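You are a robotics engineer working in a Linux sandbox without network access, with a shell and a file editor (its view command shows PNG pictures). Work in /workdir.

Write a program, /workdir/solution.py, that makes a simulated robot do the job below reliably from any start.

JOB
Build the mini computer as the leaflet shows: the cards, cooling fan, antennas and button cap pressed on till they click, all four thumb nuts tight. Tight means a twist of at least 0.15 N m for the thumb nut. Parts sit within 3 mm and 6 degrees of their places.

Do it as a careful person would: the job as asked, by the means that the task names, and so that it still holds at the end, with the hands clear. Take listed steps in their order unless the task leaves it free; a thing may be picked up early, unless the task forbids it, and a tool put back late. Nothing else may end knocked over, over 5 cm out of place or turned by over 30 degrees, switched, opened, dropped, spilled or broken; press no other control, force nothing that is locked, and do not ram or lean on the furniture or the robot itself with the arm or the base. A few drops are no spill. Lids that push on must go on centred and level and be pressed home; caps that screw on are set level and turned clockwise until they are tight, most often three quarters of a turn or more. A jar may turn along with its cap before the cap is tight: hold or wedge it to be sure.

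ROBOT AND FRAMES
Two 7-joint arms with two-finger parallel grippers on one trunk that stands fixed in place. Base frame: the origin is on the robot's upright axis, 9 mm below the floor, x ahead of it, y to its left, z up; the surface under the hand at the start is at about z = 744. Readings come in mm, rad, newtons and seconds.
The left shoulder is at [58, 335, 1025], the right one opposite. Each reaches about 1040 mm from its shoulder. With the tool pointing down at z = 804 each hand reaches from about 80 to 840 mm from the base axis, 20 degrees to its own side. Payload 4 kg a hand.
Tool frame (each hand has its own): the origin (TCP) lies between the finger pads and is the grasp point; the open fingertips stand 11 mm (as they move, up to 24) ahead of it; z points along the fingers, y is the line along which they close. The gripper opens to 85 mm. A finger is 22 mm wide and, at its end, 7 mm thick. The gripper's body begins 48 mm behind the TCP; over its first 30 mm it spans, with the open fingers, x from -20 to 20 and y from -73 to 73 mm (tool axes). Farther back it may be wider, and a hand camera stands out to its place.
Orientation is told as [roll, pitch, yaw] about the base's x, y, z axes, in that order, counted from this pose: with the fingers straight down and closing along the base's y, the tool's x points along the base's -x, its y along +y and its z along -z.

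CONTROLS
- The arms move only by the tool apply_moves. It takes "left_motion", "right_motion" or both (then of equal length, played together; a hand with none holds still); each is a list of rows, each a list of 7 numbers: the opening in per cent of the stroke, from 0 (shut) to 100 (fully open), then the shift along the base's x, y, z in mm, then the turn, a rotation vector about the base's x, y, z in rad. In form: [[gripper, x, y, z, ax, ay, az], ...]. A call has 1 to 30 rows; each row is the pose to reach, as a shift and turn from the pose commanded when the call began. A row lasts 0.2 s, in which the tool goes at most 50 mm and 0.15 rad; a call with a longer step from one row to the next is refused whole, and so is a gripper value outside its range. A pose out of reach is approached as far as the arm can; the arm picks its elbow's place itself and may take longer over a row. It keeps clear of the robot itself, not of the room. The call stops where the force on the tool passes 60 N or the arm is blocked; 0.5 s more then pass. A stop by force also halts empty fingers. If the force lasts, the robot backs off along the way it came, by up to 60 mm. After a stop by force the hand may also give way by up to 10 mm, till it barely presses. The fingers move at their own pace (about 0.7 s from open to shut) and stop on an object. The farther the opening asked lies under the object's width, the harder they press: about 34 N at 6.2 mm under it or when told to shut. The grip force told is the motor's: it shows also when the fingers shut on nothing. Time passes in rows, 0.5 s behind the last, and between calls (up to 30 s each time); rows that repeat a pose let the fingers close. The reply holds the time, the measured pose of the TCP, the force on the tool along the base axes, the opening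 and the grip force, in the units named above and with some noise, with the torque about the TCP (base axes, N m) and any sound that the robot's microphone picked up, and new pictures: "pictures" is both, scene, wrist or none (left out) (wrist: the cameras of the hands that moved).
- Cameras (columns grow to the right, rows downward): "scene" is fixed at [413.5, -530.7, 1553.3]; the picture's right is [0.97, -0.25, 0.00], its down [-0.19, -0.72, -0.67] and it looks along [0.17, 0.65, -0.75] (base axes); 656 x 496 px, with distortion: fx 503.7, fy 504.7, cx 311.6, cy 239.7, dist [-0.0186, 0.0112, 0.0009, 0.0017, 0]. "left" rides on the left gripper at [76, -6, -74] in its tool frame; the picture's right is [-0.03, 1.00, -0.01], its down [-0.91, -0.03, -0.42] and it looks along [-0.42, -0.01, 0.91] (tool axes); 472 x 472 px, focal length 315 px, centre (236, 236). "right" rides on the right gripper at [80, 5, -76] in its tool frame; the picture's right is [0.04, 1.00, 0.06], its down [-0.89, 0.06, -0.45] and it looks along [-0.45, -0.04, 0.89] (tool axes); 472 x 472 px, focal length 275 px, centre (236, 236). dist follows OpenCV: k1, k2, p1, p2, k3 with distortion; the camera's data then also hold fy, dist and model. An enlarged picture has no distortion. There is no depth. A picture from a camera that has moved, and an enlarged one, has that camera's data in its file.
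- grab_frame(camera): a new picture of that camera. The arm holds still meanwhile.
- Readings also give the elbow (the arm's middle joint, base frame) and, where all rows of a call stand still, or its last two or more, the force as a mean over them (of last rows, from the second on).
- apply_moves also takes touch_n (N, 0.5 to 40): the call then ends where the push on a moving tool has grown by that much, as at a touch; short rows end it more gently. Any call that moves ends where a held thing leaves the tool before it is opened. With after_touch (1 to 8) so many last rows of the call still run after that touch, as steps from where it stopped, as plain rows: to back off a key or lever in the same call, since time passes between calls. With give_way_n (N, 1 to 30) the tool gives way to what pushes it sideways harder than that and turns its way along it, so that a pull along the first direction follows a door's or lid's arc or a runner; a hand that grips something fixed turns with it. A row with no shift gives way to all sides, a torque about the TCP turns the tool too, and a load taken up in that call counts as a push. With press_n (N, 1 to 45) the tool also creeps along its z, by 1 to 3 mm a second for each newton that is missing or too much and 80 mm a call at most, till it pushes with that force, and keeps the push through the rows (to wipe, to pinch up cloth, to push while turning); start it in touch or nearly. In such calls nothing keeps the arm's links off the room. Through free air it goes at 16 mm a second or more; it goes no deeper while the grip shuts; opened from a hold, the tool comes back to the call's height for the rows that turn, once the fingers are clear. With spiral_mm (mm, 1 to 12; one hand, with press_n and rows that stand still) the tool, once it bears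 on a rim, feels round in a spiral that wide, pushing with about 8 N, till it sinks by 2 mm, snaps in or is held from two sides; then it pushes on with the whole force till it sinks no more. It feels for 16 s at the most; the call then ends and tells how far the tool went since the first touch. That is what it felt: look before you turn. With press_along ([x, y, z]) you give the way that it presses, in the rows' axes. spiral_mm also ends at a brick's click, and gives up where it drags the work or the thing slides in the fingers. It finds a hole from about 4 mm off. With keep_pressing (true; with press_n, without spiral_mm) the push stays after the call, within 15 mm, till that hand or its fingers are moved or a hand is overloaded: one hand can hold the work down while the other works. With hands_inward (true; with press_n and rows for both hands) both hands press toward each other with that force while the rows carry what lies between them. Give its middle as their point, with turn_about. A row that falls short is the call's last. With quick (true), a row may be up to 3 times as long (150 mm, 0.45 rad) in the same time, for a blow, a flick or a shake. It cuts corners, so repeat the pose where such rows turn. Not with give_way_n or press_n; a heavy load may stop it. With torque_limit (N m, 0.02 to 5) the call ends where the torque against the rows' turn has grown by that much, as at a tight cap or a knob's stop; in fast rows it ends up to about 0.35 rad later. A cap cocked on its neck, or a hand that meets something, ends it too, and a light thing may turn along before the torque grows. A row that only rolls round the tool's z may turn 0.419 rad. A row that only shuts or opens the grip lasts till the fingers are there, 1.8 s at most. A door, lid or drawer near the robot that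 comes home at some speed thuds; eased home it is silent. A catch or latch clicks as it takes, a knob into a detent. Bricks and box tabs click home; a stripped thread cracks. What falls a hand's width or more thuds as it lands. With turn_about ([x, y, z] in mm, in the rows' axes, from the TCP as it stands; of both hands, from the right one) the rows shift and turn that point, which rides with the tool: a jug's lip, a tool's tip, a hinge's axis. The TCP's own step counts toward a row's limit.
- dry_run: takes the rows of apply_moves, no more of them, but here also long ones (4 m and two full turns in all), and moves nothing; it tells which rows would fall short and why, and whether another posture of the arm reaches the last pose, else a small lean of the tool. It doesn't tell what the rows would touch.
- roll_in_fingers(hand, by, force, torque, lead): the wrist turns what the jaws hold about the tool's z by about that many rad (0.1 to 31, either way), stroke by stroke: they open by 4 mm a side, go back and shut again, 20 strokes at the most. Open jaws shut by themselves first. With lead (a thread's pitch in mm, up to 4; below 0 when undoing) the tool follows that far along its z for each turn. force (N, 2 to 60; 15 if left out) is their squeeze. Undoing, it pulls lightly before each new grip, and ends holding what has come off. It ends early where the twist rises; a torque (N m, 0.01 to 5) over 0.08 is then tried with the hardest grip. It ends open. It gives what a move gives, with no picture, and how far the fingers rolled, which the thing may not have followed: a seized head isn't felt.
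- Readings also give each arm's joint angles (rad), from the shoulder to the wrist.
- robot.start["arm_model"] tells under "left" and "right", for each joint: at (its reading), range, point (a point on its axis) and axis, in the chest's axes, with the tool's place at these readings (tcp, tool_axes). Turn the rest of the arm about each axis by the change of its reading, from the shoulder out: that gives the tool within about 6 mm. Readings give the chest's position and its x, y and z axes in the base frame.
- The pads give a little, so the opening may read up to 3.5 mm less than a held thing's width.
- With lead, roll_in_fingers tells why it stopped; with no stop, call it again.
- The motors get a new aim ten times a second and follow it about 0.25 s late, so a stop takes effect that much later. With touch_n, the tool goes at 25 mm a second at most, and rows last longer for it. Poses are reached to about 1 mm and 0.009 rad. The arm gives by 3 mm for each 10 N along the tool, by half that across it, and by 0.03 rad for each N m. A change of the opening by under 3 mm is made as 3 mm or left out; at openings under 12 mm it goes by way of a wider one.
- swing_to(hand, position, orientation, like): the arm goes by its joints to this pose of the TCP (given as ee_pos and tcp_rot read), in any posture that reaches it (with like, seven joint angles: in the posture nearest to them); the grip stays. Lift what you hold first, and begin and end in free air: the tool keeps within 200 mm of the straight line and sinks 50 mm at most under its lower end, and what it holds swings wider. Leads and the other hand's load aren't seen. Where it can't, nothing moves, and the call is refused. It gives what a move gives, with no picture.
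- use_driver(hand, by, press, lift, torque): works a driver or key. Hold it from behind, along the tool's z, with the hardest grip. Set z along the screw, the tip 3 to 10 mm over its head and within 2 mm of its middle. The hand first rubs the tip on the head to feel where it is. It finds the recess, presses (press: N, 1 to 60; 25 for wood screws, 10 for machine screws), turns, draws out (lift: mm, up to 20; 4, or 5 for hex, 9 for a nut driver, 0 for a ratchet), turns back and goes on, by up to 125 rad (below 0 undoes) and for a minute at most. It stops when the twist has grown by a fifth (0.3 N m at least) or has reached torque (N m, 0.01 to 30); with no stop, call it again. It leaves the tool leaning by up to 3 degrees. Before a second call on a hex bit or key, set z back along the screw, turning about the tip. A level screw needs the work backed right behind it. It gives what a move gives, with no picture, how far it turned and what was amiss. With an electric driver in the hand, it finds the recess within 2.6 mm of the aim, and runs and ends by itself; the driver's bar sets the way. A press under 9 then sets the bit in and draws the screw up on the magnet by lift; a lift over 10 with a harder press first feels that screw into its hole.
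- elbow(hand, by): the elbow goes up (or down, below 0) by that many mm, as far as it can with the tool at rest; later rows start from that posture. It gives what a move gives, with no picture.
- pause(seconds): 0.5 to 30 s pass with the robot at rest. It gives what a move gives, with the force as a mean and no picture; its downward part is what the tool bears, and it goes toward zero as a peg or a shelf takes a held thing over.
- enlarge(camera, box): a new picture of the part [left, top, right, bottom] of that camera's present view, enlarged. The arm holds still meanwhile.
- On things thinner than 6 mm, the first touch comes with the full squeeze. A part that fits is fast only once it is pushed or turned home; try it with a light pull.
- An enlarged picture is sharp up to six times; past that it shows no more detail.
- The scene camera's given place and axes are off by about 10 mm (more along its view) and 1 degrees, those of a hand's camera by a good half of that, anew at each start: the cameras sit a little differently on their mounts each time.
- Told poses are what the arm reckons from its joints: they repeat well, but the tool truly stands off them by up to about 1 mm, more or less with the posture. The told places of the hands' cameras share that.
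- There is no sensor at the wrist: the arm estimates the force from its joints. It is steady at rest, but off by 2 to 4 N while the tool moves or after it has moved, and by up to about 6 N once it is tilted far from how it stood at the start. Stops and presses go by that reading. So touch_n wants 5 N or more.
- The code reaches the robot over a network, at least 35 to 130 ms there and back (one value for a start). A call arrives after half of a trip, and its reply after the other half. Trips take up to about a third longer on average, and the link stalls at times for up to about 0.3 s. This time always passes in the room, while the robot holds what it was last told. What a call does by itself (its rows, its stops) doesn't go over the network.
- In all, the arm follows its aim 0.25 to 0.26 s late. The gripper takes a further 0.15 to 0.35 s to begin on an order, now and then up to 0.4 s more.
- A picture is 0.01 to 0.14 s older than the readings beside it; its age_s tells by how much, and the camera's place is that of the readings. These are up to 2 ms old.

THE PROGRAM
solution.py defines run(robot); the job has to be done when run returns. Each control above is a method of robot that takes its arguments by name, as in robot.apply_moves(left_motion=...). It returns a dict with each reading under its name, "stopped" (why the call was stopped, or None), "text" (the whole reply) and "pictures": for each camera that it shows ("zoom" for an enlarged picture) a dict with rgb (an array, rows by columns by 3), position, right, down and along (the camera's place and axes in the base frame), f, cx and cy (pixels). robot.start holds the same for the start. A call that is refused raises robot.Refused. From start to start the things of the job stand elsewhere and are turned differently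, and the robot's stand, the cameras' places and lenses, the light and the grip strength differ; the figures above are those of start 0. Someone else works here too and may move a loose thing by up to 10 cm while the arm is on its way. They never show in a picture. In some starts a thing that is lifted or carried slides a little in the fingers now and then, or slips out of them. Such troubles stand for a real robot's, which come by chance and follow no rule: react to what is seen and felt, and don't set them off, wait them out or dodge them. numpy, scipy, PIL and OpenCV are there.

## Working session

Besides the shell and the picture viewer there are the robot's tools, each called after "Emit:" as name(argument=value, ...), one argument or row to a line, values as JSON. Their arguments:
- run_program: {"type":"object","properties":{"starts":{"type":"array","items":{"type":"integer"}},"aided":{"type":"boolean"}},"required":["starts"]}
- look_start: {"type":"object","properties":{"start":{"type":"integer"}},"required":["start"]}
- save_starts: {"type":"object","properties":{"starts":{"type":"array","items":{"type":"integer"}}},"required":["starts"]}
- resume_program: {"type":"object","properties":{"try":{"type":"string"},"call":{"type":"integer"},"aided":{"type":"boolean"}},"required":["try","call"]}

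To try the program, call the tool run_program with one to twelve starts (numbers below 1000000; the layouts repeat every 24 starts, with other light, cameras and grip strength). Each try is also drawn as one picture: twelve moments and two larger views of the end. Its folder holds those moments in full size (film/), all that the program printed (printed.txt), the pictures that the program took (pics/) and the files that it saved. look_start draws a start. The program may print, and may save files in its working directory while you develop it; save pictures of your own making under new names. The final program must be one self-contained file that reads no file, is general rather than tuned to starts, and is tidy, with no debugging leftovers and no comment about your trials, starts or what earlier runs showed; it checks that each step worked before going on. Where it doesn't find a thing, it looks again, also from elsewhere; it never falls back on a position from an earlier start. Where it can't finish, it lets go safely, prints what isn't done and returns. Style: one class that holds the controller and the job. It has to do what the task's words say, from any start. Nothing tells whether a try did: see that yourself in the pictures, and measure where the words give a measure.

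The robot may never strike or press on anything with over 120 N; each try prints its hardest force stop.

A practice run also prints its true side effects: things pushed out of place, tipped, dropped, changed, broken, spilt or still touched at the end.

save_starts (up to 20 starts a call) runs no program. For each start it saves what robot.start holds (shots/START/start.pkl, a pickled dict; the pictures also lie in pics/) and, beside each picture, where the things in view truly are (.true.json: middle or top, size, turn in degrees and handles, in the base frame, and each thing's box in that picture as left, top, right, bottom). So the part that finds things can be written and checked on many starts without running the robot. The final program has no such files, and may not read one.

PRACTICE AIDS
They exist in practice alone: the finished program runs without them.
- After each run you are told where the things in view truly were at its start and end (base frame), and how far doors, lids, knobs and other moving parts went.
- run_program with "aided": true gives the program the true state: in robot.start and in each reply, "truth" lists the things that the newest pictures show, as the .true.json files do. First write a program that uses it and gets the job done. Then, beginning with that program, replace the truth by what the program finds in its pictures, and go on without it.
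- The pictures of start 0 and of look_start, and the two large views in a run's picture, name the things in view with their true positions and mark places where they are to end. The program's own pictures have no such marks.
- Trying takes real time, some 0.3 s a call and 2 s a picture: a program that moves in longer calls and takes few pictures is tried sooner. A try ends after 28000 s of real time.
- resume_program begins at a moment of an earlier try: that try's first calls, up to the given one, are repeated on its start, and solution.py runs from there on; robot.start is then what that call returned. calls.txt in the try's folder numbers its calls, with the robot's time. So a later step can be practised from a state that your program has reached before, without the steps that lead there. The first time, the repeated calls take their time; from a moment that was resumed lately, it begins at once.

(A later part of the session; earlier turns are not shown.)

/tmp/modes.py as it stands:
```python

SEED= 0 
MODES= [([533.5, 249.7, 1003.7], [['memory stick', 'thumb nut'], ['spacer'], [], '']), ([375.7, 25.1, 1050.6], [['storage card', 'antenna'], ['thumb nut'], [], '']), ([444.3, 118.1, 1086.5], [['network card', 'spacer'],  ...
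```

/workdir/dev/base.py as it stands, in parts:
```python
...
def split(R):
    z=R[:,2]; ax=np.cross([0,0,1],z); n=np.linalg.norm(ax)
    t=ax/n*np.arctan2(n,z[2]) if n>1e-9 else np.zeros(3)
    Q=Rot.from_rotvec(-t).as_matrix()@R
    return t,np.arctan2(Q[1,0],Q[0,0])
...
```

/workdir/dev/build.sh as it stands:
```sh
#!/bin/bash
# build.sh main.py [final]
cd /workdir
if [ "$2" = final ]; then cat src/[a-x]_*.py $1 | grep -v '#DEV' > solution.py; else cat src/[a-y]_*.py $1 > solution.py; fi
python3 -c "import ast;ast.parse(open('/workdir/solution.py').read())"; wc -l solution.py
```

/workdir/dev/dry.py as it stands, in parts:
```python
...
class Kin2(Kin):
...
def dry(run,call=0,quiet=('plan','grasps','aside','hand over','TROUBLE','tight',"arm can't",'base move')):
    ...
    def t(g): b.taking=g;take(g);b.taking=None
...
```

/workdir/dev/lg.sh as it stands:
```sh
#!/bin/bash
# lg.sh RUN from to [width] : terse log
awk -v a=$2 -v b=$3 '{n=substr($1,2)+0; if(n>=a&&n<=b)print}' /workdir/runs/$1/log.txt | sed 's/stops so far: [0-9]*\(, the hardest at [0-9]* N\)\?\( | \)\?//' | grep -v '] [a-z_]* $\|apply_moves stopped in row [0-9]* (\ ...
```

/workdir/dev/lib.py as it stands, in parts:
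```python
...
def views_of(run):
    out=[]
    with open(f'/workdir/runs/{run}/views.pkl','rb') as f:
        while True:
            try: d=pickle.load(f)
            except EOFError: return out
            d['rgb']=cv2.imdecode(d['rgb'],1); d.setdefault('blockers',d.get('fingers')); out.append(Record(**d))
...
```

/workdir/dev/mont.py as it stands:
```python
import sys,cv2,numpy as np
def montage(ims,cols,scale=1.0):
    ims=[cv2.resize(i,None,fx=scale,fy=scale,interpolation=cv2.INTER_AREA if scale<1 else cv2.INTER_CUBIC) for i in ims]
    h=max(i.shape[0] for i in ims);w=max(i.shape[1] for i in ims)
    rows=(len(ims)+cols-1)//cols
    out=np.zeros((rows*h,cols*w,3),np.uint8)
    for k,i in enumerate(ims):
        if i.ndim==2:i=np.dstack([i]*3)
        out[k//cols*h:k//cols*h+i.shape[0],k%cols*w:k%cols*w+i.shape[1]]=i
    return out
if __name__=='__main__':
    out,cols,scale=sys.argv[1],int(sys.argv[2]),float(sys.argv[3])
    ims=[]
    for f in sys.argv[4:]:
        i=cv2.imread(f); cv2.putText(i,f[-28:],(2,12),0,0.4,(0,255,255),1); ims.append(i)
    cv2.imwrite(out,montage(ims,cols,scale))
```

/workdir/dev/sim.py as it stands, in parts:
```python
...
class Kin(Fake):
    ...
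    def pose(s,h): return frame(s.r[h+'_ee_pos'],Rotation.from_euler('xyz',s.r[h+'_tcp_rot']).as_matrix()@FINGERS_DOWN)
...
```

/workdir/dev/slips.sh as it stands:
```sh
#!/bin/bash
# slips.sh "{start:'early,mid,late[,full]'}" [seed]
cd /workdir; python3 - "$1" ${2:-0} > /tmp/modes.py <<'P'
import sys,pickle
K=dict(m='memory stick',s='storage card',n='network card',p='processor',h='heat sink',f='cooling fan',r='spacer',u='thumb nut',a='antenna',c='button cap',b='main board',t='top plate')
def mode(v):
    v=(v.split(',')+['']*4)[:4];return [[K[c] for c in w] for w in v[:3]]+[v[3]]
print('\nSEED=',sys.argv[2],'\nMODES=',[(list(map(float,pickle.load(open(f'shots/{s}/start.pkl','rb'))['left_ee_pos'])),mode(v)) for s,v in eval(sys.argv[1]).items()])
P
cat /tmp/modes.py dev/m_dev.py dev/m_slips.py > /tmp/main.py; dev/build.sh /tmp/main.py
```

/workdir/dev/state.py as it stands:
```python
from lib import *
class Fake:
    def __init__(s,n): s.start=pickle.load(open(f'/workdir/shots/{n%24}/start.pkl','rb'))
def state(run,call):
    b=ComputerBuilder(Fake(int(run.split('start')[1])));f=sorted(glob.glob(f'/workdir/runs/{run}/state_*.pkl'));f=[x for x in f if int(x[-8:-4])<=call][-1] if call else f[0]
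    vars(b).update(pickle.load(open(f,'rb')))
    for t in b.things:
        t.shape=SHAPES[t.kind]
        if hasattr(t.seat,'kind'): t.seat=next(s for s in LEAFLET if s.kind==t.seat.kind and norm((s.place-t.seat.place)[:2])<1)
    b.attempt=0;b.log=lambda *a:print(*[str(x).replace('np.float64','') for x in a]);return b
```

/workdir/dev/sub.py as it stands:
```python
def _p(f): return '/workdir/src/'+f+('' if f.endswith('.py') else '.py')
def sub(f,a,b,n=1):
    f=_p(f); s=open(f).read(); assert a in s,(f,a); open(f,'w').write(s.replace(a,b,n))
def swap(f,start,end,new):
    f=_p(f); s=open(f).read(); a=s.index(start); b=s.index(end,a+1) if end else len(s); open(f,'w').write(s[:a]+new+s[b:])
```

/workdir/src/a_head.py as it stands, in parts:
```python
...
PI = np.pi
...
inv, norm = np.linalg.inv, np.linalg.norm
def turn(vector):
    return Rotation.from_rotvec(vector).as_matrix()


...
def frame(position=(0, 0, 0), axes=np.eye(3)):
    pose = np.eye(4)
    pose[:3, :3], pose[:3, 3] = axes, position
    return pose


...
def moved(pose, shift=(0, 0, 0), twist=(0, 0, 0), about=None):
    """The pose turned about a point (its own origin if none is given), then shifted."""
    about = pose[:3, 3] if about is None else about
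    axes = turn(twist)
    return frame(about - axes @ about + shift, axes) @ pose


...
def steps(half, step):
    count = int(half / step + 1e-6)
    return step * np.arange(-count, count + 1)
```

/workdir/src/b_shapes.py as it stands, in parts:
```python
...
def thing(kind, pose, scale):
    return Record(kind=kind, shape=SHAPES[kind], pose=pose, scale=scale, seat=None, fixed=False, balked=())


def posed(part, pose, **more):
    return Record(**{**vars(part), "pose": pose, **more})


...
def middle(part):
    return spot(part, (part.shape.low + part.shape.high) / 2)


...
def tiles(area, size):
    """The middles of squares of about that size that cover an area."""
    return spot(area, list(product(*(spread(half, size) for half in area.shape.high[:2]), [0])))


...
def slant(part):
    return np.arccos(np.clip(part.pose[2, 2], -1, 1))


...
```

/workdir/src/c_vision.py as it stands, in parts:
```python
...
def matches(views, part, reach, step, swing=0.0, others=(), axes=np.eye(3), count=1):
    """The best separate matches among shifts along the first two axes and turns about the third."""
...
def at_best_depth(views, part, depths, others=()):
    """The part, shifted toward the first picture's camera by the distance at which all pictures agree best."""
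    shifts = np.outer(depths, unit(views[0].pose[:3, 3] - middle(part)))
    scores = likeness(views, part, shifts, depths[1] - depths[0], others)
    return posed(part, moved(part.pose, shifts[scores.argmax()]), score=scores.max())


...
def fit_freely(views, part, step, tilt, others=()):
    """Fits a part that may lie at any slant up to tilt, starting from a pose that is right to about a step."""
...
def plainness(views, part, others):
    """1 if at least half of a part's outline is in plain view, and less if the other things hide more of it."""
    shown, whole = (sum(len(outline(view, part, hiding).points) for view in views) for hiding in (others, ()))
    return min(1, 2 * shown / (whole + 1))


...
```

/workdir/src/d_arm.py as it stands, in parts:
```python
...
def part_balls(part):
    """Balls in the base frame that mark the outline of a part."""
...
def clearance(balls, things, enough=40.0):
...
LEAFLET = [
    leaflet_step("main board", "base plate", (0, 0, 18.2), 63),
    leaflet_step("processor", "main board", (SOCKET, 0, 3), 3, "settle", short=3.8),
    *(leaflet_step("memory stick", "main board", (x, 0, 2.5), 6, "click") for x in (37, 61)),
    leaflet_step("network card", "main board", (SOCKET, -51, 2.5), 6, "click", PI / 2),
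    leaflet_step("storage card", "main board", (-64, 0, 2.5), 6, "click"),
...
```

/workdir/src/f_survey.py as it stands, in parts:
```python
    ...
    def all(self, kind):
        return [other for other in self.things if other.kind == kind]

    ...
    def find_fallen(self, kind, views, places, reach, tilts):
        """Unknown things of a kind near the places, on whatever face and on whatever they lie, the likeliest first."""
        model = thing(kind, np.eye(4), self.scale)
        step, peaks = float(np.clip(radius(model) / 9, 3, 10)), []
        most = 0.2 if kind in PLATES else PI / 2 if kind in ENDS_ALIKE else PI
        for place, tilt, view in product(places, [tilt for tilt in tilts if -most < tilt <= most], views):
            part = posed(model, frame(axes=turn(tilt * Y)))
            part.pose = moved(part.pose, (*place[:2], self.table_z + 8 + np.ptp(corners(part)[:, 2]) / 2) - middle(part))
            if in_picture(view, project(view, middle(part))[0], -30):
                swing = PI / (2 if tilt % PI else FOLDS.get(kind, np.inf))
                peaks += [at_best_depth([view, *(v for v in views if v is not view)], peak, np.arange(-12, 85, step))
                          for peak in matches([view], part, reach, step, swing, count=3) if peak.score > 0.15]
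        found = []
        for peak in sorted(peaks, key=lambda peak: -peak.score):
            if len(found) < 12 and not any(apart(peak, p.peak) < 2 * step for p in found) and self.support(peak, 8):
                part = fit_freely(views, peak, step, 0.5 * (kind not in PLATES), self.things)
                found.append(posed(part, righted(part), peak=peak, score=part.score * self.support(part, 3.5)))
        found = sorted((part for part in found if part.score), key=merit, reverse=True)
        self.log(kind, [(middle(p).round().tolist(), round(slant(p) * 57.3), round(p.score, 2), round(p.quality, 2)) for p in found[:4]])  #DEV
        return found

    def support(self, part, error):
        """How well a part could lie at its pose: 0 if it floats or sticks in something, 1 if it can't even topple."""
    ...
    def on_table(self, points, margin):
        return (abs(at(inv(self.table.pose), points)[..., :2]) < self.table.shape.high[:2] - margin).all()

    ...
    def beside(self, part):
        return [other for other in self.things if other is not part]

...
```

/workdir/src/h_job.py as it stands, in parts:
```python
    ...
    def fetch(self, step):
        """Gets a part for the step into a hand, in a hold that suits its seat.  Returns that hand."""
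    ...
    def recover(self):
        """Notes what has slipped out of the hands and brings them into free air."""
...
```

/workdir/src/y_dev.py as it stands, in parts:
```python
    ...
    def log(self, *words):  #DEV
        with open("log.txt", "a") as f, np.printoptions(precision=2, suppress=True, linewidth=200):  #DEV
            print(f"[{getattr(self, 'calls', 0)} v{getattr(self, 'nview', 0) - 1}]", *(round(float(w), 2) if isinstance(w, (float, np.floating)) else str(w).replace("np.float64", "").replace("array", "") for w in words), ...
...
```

View /workdir/view/a.png

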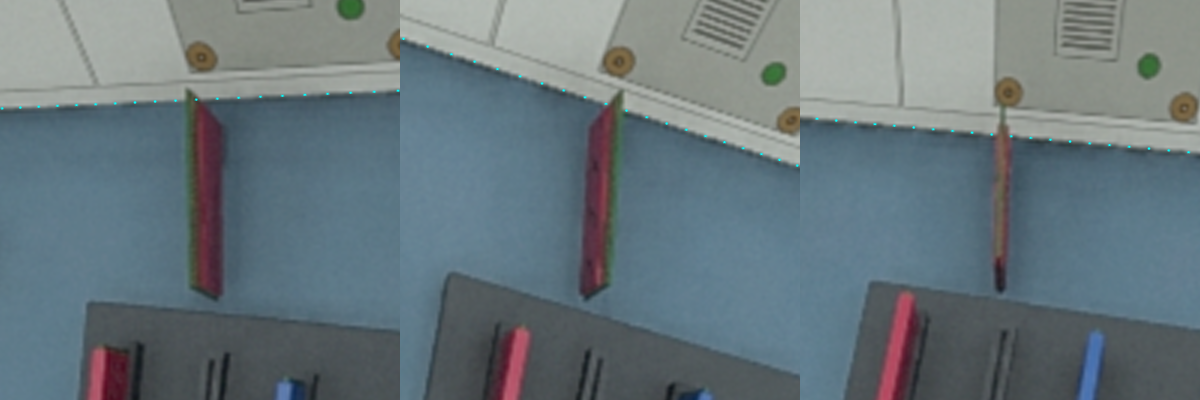

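```bash
cd /workdir/dev && cat > t.py <<'E'
from state import *
run='025_start15';V=views_of(run);vs=V[44:47];b=state(run,128);b.things=[thing(*t) for t in vs[-1].things]
p=thing('memory stick',frame(axes=turn(np.radians(-96)*Z)@turn(PI*Y)),b.scale);p.pose=moved(p.pose,(771,-351,757)-middle(p))
q=fit_freely(vs,p,4,.5,b.things);print(middle(q),q.score,q.quality,b.support(q,3.5),b.support(p,8),plainness(vs,q,b.things))
for v in vs:
    for pk in matches([v],posed(p,moved(p.pose,8*Z)),60,4,PI/2,count=3):
        d=at_best_depth([v,*(w for w in vs if w is not v)],pk,np.arange(-12,85,4));print(middle(pk).round(),round(pk.score,2),middle(d).round(),round(d.score,2),b.support(d,8))
print(tiles(thing('surroundings',frame((668,-325,742)),1.),1.9*16*4))
b.find_fallen('memory stick',vs,tiles(thing('surroundings',frame((668,-325,742)),1.),1.9*16*4),64,steps(PI,PI/2))
E
python3 t.py
```

```text
[ 771.412 -351.083  755.999] 0.3404669183346276 0.5631469979296067 1.0 1.0 1
[ 759. -363.  765.] 0.25 [ 762. -360.  754.] 0.11 1.0
[ 775. -351.  765.] 0.24 [ 774. -352.  769.] 0.24 1.0
[ 711. -311.  765.] 0.21 [ 713. -306.  754.] 0.17 1.0
[ 711. -303.  765.] 0.33 [ 713. -306.  753.] 0.23 1.0
[ 771. -343.  765.] 0.28 [ 774. -347.  754.] 0.16 1.0
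[ 791. -347.  765.] 0.25 [ 795. -351.  754.] 0.15 0.0
[ 711. -307.  765.] 0.36 [ 704. -309.  779.] 0.25 0.0
[ 763. -351.  765.] 0.29 [ 770. -351.  755.] 0.26 1.0
[ 731. -311.  765.] 0.23 [ 721. -313.  782.] 0.16 1.0
[[ 593. -400.  742.]
 [ 593. -250.  742.]
 [ 743. -400.  742.]
 [ 743. -250.  742.]]
memory stick [([608.0, -184.0, 757.0], 10, (0.21), (0.49)), ([691.0, -302.0, 769.0], 55, (0.17), (0.23))]
```

```bash
cd /workdir/dev && cat >> t.py <<'E'
import lib
ff=lib.fit_freely
def f2(v,p,*a):
    q=ff(v,p,*a);print(middle(p).round(),round(slant(p)*57),round(p.score,2),'->',round(q.score,2),round(q.quality,2));return q
lib.fit_freely=f2;t0=time.time()
b.find_fallen('memory stick',vs,tiles(thing('surroundings',frame((668,-325,742)),1.),1.9*16*4),64,steps(PI,PI/2));print(time.time()-t0)
print([(x.kind,middle(x).round()) for x in b.things if norm(middle(x)[:2]-(668,-325))<220])
E
python3 t.py | tail -15
```

```text
[ 692. -303.  769.] 0 0.42 -> 0.43 0.63
[ 771. -351.  754.] 0 0.39 -> 0.43 0.63
[ 762. -351.  755.] 0 0.36 -> 0.43 0.63
[ 782. -351.  755.] 0 0.33 -> 0.43 0.64
[ 693. -310.  758.] 179 0.32 -> 0.11 0.41
[ 693. -300.  763.] 90 0.31 -> 0.16 0.34
[ 693. -302.  772.] 90 0.29 -> 0.17 0.23
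[ 603. -198.  756.] 0 0.28 -> 0.21 0.49
[ 607. -184.  754.] 0 0.28 -> 0.23 0.45
[ 694. -301.  771.] 90 0.26 -> 0.2 0.36
[ 689. -300.  763.] 90 0.26 -> 0.2 0.34
[ 750. -347.  754.] 0 0.25 -> 0.33 0.5
memory stick [([608.0, -184.0, 757.0], 10, (0.21), (0.49)), ([691.0, -302.0, 769.0], 55, (0.17), (0.23))]
9.846960067749023
[('walls', array([ 650., -143., 1486.])), ('tray', array([ 643., -400.,  750.])), ('memory stick', array([ 692., -306.,  765.])), ('network card', array([ 609., -323.,  765.])), ('storage card', array([ 675., -377.,  765.])), ('spacer', array([ 773., -237.,  764.])), ('spacer', array([ 701., -135.,  764.])), ('antenna', array([ 614., -505.,  789.])), ('antenna', array([ 650., -496.,  789.])), ('spacer', array([ 452., -309.,  764.])), ('processor', array([ 543., -152.,  765.]))]
```

```bash
cd /workdir/dev && cat > e.py <<'E'
from sub import *
sub('f_survey','score=part.score * self.support(part, 3.5)))','score=part.score * self.support(part, min(reach / 7, 8))))')
E
python3 e.py; python3 t.py | tail -3 | head -1 | cut -c1-300; ./lg.sh 025_start8 80 200 200 | head -50
```

```text
memory stick [([771.0, -351.0, 750.0], 1, (0.43), (0.63)), ([771.0, -351.0, 750.0], 1, (0.43), (0.63)), ([753.0, -349.0, 750.0], 1, (0.33), (0.5)), ([608.0, -184.0, 757.0], 10, (0.21), (0.49))]
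[81 v30] look main board [ 0.07 -0.11  0.34] 0.0 0.67 0.98 0.09 0.98 0.98
[86 v30] gripped 48.0 47.72 70.7 [-0.27 -0.38  0.37]
[87 v30] DROP main board [841.5 303.9 784.8]
[90 v31] TROUBLE the main board has slipped out
[91 v31] ===== again
[98 v34] main board [([891, 320, 741], 0, 0.63, 0.93), ([884, 267, 743], 3, 0.08, 0.14)]
[104 v37] main board [([891, 320, 741], 0, 0.66, 0.95)]
[104 v37] plan left 2 1.78 [891.05 319.89 731.43] -3.02 [ 0.06 -0.45  0.  ] 47.72
[108 v39] look main board [ 0.1  -0.06  0.02] 0.0 0.67 0.97 0.08 0.97 0.97
[113 v39] gripped 48.0 47.72 72.3 [ 0.49 -0.66  1.11]
[115 v40] hold main board [ 0.    0.16 -0.16] -0.36 0.98 [ 0.03  0.32 -0.16] -0.56 0.98 w 48.0
[118 v41] hold main board [-0.1   0.26 -0.28] 0.08 0.99 [-0.18  0.49 -0.27] -0.27 0.98 w 48.0
[119 v42] work base plate [ 0.55 -0.01] 0.45 0.45 0.97 139
[122 v42] touch [ 0.43 -0.41  0.04] [-0.9, -1.9, 0.2]
[128 v44] seated main board [ 0.06 -0.43 -0.23] 0.0 0.62 0.95 0.14 0.95 0.95
[128 v44] ===== processor
[128 v44] plan right 2 0.17 [ 687.95 -296.29  746.19] 3.13 [-0.   -0.15  0.  ] 31.51
[133 v46] look processor [ 0.52  0.33 -0.12] 0.0 0.49 0.72 1.2 0.73 0.72
[138 v46] gripped 31.7 31.51 73.6 [0.52 0.68 0.83]
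[140 v47] hold processor [-0.3   0.   -0.47] -0.0 0.78 [ 0.   -0.24 -0.55] -0.97 0.85 w 31.7
[141 v47] DROP processor [ 678.7 -224.9  860.2]
[142 v47] apply_moves heard: thud
[143 v47] TROUBLE dropped
[144 v47] ===== again
[151 v50] processor [([595, -215, 733], 177, 0.46, 1.0), ([595, -215, 737], 2, 0.38, 0.69), ([671, -179, 756], 36, 0.26, 0.35), ([771, -156, 759], 40, 0.21, 0.37)]
[158 v53] processor [([595, -214, 734], 178, 0.56, 0.86), ([595, -214, 734], 178, 0.56, 0.85), ([595, -214, 734], 178, 0.56, 0.85), ([595, -214, 734], 178, 0.56, 0.85)]
[158 v53] grasps 92
[158 v53] plan right 0 3.12 [ 595.11 -214.55  736.47] -1.66 [-0.   -0.01  0.  ] 31.51
[162 v55] look processor [-0.22 -0.41 -0.27] 178.47 0.59 0.94 178.47 0.94 0.18
[167 v55] gripped 31.7 31.51 73.9 [ 0.33 -0.13 -0.18]
[169 v56] hold processor [ 0.41  0.   -0.85] -0.0 0.81 [ 2.88 -2.4  -0.32] -1.8 0.76 w 31.7
[169 v56] aside [440.  -0. 736.] [-0.  0. -1.] -2.62 [-0.02  0.03  0.  ]
[172 v57] hold processor [-0.53 -0.   -0.21] -0.0 0.89 [ 0.92 -1.5  -0.12] -1.1 0.93 w 31.2
[175 v57] grasps 141
[175 v57] plan right 0 3.14 [440.  -0. 736.] -2.62 [0. 0. 0.] 31.51
[179 v59] look processor [0.78 0.47 0.43] 177.85 0.58 0.89 177.85 0.89 0.66
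[184 v59] gripped 31.2 31.51 73.3 [-0.02  0.05  0.4 ]
[186 v60] hold processor [-0.04 -0.   -1.02] 0.0 0.88 [ 2.6  -2.4  -0.39] -1.72 0.96 w 31.2
[186 v60] aside [440.  -0. 736.] [-0.  0. -1.] -2.62 [0. 0. 0.]
[188 v61] hold processor [-0.32 -0.   -0.16] 0.0 0.88 [ 2.22 -2.4   0.11] -1.71 0.93 w 31.2
[191 v61] grasps 141
[191 v61] plan right 0 3.14 [440.  -0. 736.] -2.62 [0. 0. 0.] 31.51
[195 v63] look processor [0.35 0.04 0.46] 177.58 0.6 0.94 177.58 0.94 0.22
[200 v63] gripped 31.2 31.51 73.6 [ 0.54 -0.24 -0.22]
```

```bash
cd /workdir/dev && cat t2.py t_cpu.py | cut -c1-220; cat m_dev.py m_slips.py m_resume.py ../src/y_dev.py | cut -c1-260
```

```text
from sim import *
b=state('025_start1',221);b.robot=Kin(1);b.reading=b.robot.r
p=b.all('heat sink')[0];print(p.pose[:3,3],heading(p.pose[:3,0]),[(t.kind,t.pose[:3,3].round(),round(heading(t.pose[:3,0]),2)) for t in b.things if t.kind in('walls','leaflet','top plate')])
rows=[]
for w in [*holds(p,steps(1.5,.075)),*pinches(p)]:
    for h in HANDS:
        a=posture(b.shoulder[h],w.tool)
        if a.stretch<740: rows.append((h,round(w.width),round(norm(yaw_and_lean(w.tool)[1]),2),round(a.stretch),round(posture(b.shoulder[h],moved(w.tool,30*Z)).stretch),round(a.bend,2),round(a.roll,2),round(a.swing,2),ro
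for r in sorted(rows,key=lambda r:(-r[1],r[2])):
    print(*r)
print(b.shoulder, sorted({round(w.width) for w in pinches(p)}), p.shape.halves[0])
for h in HANDS: print(sorted((round(posture(b.shoulder[h],w.tool).stretch),round(w.width),round(norm(yaw_and_lean(w.tool)[1]),2)) for w in pinches(p))[:12:2])
from lib import *
for run in sys.argv[1:]:
    V=views_of(run);last=None;print('---',run)
    for v in V:
        T={t['name']:t for t in v.truth or []}
        if 'processor' in T and 'main board' in T:
            p,b=T['processor'],T['main board'];d=turn(-np.radians(b['yaw'])*Z)@np.subtract(p['centre'],b['centre'])
            if norm(d)<30 and (last is None or p['tilt']!=last): print(v.number,d.round(1),p['tilt'],(p['yaw']-b['yaw']+45)%90-45,np.subtract(p['foot_top_z'],b['foot_top_z'][0]));last=p['tilt']
    L=open(f'/workdir/runs/{run}/log.txt').read();L=L[L.index('===== processor'):L.index('===== memory')]
    print(''.join(l[:150]+'\n' for l in L.split('\n') if re.search('gripped|hold|touch|settle|seated|TROUBLE',l)),end='')

def devmode(b,pos):
    C=ComputerBuilder;mode=[m for p,m in MODES if norm(np.array(pos)-p)<2 or len(MODES)==1]
    if not mode: return
    early,mid,late,flags=mode[0];rng=np.random.default_rng(int(pos[0]*10)+SEED);count={};skip=[]
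    ch,mv,ca,ti,ls,ins,td=C.check_hold,C.move,C.call,C.tighten,C.look_at_seat,C.insist,C.to_do
    def drop(hand,todo):
        g=b.held[hand];todo.remove(g.part.kind);count['last']=b.done;b.log('DROP',g.part.kind,b.tool(hand)[:3,3])
        b.opening[hand]=g.width+14;t=b.tool(hand);d=rng.normal(0,1,3)*(1,1,0)
        b.follow(hand,[pulled_in(b.shoulder[hand],moved(t,i*(3*unit(d)+2*Z))) for i in range(1,9)]);b.grip(hand,0)
    def due(hand,todo):
        g=b.held[hand];return g and g.tries and g.part.kind in todo and count.get('last')!=getattr(b,'done',None)
    def check(self,hand):
        g=b.held[hand];g.checks=getattr(g,'checks',0)+1;todo=early if g.checks==1 else late
        if due(hand,todo): drop(hand,todo)
        ch(b,hand)
    def move(self,hand,*goals,pace=45.):
        if due(hand,mid) and getattr(b.held[hand],'checks',0)==1:
            w=b.way(hand,goals,pace);b.follow(hand,w[:int(len(w)*rng.uniform(.2,.7))+1]);drop(hand,mid);raise RuntimeError('dropped')
        mv(b,hand,*goals,pace=pace)
    def call(self,control,**a):
        if control=='roll_in_fingers': return {**ca(b,control,**{**a,'by':1.0}),'stopped':'torque asked'}
        return ca(b,control,**a)
    def look(self,part):
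        if part.kind=='thumb nut': part.pose=moved(part.pose,6.6*Z)
        return ls(b,part)
    def insist(self,action,*a):
        try: return ins(b,action,*a)
        except RuntimeError:
            if not a or a[0].kind in (*PLATES,'heat sink'): raise
            b.log('GIVE UP',a[0].kind);print('GIVE UP',a[0].kind);skip.append(a[0]);b.recover()
            if b.holder(): b.put_aside(b.holder())
    C.check_hold,C.move,C.insist=check,move,insist
    C.to_do=lambda self:[s for s in td(b) if not any(s is k for k in skip)]
    if 'full' not in flags: C.call,C.look_at_seat=call,look
def run(robot):
    b=ComputerBuilder(robot);devmode(b,robot.start['left_ee_pos']);b.build()
def run(robot):
    b=ComputerBuilder.__new__(ComputerBuilder); b.robot=robot; b.reading=robot.start; b.restore(STATE); b.resumed=1
    for t in b.things+[g.part for g in b.held.values() if g]+b.lost:
        t.shape=SHAPES[t.kind]
        if hasattr(t.seat,'kind'): t.seat=next(s for s in LEAFLET if s.kind==t.seat.kind and norm((s.place-t.seat.place)[:2])<1)
    b.build()
    def trace(self, control, arguments, reply):  #DEV
        self.calls = getattr(self, "calls", 0) + 1  #DEV
        self.truth = reply.get("truth")  #DEV
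        extra = [l for l in reply["text"].split("\n") if not l.startswith(("t:", "left_", "right_", "chest", "taken", "left joints", "right joints")) and "times; it" not in l]  #DEV
        hand = "left" if "left_motion" in arguments or arguments.get("hand") == "left" or arguments.get("camera") == "left" else "right"  #DEV
        if control == "pause": hand = getattr(self, "last_hand", hand)  #DEV
        self.last_hand = hand  #DEV
        r = self.reading  #DEV
        with open("trace.txt", "a") as f:  #DEV
            print(self.calls, control, hand, {k: (len(v) if "motion" in k else v) for k, v in arguments.items()}, "t", r["t"], r[hand + "_ee_pos"], r[hand + "_tcp_rot"], "F", r[hand + "_force"], "T", r[hand + "_torque"], "w", r[hand + "_grip_width"], r[hand + 
        if extra and control != "elbow": self.log(control, " | ".join(extra).replace("the force on the tool changed by as much as was asked", "TOUCH").replace("; the commanded pose now lies on the row's line, as far along as the tool got", ""))  #DEV
    def log(self, *words):  #DEV
        with open("log.txt", "a") as f, np.printoptions(precision=2, suppress=True, linewidth=200):  #DEV
            print(f"[{getattr(self, 'calls', 0)} v{getattr(self, 'nview', 0) - 1}]", *(round(float(w), 2) if isinstance(w, (float, np.floating)) else str(w).replace("np.float64", "").replace("array", "") for w in words), file=f)  #DEV
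    def keep(self, view):  #DEV
        import pickle  #DEV
        view.number = getattr(self, "nview", 0); self.nview = view.number + 1  #DEV
        with open("views.pkl", "ab") as f:  #DEV
            pickle.dump({**vars(view), "cache": {}, "rgb": cv2.imencode(".png", view.rgb)[1], "call": self.calls, "truth": getattr(self, "truth", None), "held": [(t.part.kind, t.in_hand, t.part.scale) for t in [self.held[view.hand]] if t], "width": self.width(
    def snapshot(self, name):  #DEV
        import pickle  #DEV
        d = {k: v for k, v in vars(self).items() if k not in ("robot", "reading")}  #DEV
        for t in [*self.things, self.table]: vars(t).pop("edge", None)  #DEV
        pickle.dump(d, open(f"state_{self.calls:04d}.pkl", "wb")); self.log("=====", name)  #DEV
    def restore(self, text):  #DEV
        import pickle, base64, zlib  #DEV
        vars(self).update(pickle.loads(zlib.decompress(base64.b64decode(text)))); self.nview = 0  #DEV
```

```bash
cd /workdir/dev && cat > t3.py <<'E'
# fallen flat parts in many attitudes: can the planner get them to the seat? (kinematic)
from dry import *
from multiprocessing import Pool
lib.search=lambda v,p,*a,**k:p
def work(a):
    run,kind,seed=a;rng=np.random.default_rng(seed)
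    f=[l for l in open(f'/workdir/runs/{run}/log.txt') if '===== '+kind in l][0];call=int(f[1:].split()[0])
    b=dry(run,call,());b.done=0;out=[];b.log=lambda *a:out.append(a[0][:4]+(':'+str(a[1])[:30] if a[0]=='TROUBLE' else f'{a[2]}' if a[0]=='plan' else '')) if a[0] in('aside','hand over','TROUBLE','rake','plan') else 0
    p=[t for t in b.all(kind) if not t.seat][0];step=[s for s in LEAFLET if s.kind==kind][0];b.lost=[]
    b.things=[t for t in b.things if t is p or t.kind!=kind]
    while 1:
        ax=turn(rng.uniform(0,7)*Z)@turn((PI if kind=='processor' else rng.choice([PI/2,-PI/2,PI/2,-PI/2,PI]))*Y);p.pose=frame((rng.uniform(420,800),rng.uniform(-450,400),0),ax)
        p.pose[2,3]=b.table_z-part_balls(p)[:,2].min()
        if b.on_table(p.pose[:3,3],40) and clearance(part_balls(p),b.beside(p))>3:break
    pos=p.pose[:3,3].round();t0=time.time();ok=0
    b.lose=lambda p:0
    for i in range(4):
        try: b.fetch(step);ok=1;break
        except RuntimeError as e: b.log('TROUBLE',e);b.recover()
    return f'{"ok" if ok else "FAIL"} {run[9:]} {kind[:4]} {seed} {pos[:2]} {time.time()-t0:.0f}s '+' '.join(out)
J=[(f'025_start{s}',k,100*s+i) for s in (0,2,11,13) for k in sys.argv[1].split(',') for i in range(int(sys.argv[2]))]
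for s in Pool(2).imap(work,J): print(s)
E
time python3 t3.py 'processor,memory stick,storage card' 3 2>&1 | cut -c1-220 | tail -40
```

```text
ok 0 proc 0 [729. 326.] 1s plan0 hand
ok 0 proc 1 [538. -90.] 1s plan0 hand
ok 0 proc 2 [533. 242.] 1s plan0 hand
ok 0 memo 0 [775. 243.] 1s plan0 hand
FAIL 0 memo 1 [581. 254.] 4s rake TROU:neither hand can take the memo rake TROU:neither hand can take the memo rake TROU:neither hand can take the memo rake TROU:neither hand can take the memo
ok 0 memo 2 [ 697. -290.] 1s plan0 hand
ok 0 stor 0 [775. 243.] 1s plan0 hand
FAIL 0 stor 1 [581. 254.] 4s rake TROU:neither hand can take the stor rake TROU:neither hand can take the stor rake TROU:neither hand can take the stor rake TROU:neither hand can take the stor
ok 0 stor 2 [ 697. -290.] 1s plan0 hand
ok 2 proc 200 [638.  18.] 1s plan0 hand
ok 2 proc 201 [626. 306.] 1s plan0 hand
ok 2 proc 202 [540. 212.] 1s plan0 hand
ok 2 memo 200 [ 431. -299.] 1s plan0 hand
FAIL 2 memo 201 [784. -20.] 4s rake TROU:neither hand can take the memo rake TROU:neither hand can take the memo rake TROU:neither hand can take the memo rake TROU:neither hand can take the memo
ok 2 memo 202 [730. 134.] 1s plan0 hand
ok 2 stor 200 [ 431. -299.] 1s plan0 hand
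FAIL 2 stor 201 [784. -20.] 4s rake TROU:neither hand can take the stor rake TROU:neither hand can take the stor rake TROU:neither hand can take the stor rake TROU:neither hand can take the stor
ok 2 stor 202 [730. 134.] 1s plan0 hand
ok 11 proc 1100 [ 521. -335.] 3s plan0 hand
ok 11 proc 1101 [746. 310.] 3s plan0 hand
ok 11 proc 1102 [440. 247.] 5s plan0 hand
FAIL 11 memo 1100 [ 697. -446.] 3s rake TROU:neither hand can take the memo rake TROU:neither hand can take the memo rake TROU:neither hand can take the memo rake TROU:neither hand can take the memo
ok 11 memo 1101 [730. 311.] 1s plan0 hand
ok 11 memo 1102 [564. -78.] 1s plan0 hand
FAIL 11 stor 1100 [ 697. -446.] 3s rake TROU:neither hand can take the stor rake TROU:neither hand can take the stor rake TROU:neither hand can take the stor rake TROU:neither hand can take the stor
ok 11 stor 1101 [730. 311.] 1s plan0 hand
FAIL 11 stor 1102 [ 565. -386.] 3s rake TROU:neither hand can take the stor rake TROU:neither hand can take the stor rake TROU:neither hand can take the stor rake TROU:neither hand can take the stor
ok 13 proc 1300 [456. 323.] 3s plan0 hand
ok 13 proc 1301 [ 744. -290.] 1s plan0 hand
ok 13 proc 1302 [ 679. -251.] 1s plan0 hand
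ok 13 memo 1300 [608. 393.] 1s plan0 hand
ok 13 memo 1301 [ 492. -425.] 1s plan0 hand
FAIL 13 memo 1302 [509.  33.] 3s rake TROU:neither hand can take the memo rake TROU:neither hand can take the memo rake TROU:neither hand can take the memo rake TROU:neither hand can take the memo
ok 13 stor 1300 [608. 393.] 1s plan0 hand
ok 13 stor 1301 [ 492. -425.] 1s plan0 hand
FAIL 13 stor 1302 [509.  33.] 3s rake TROU:neither hand can take the stor rake TROU:neither hand can take the stor rake TROU:neither hand can take the stor rake TROU:neither hand can take the stor
real	0m35.070s
user	1m6.323s
sys	0m0.061s
```

```bash
cd /workdir && dev/slips.sh "{1:',m,',7:',m,n',9:',ms,',10:',pn,m',16:',m,ps',17:',p,m',18:',sn,p',19:',mp,',20:',m,mn',21:',n,s',22:',pm,',23:',s,m'}" 3
```

```text
1981 solution.py
```

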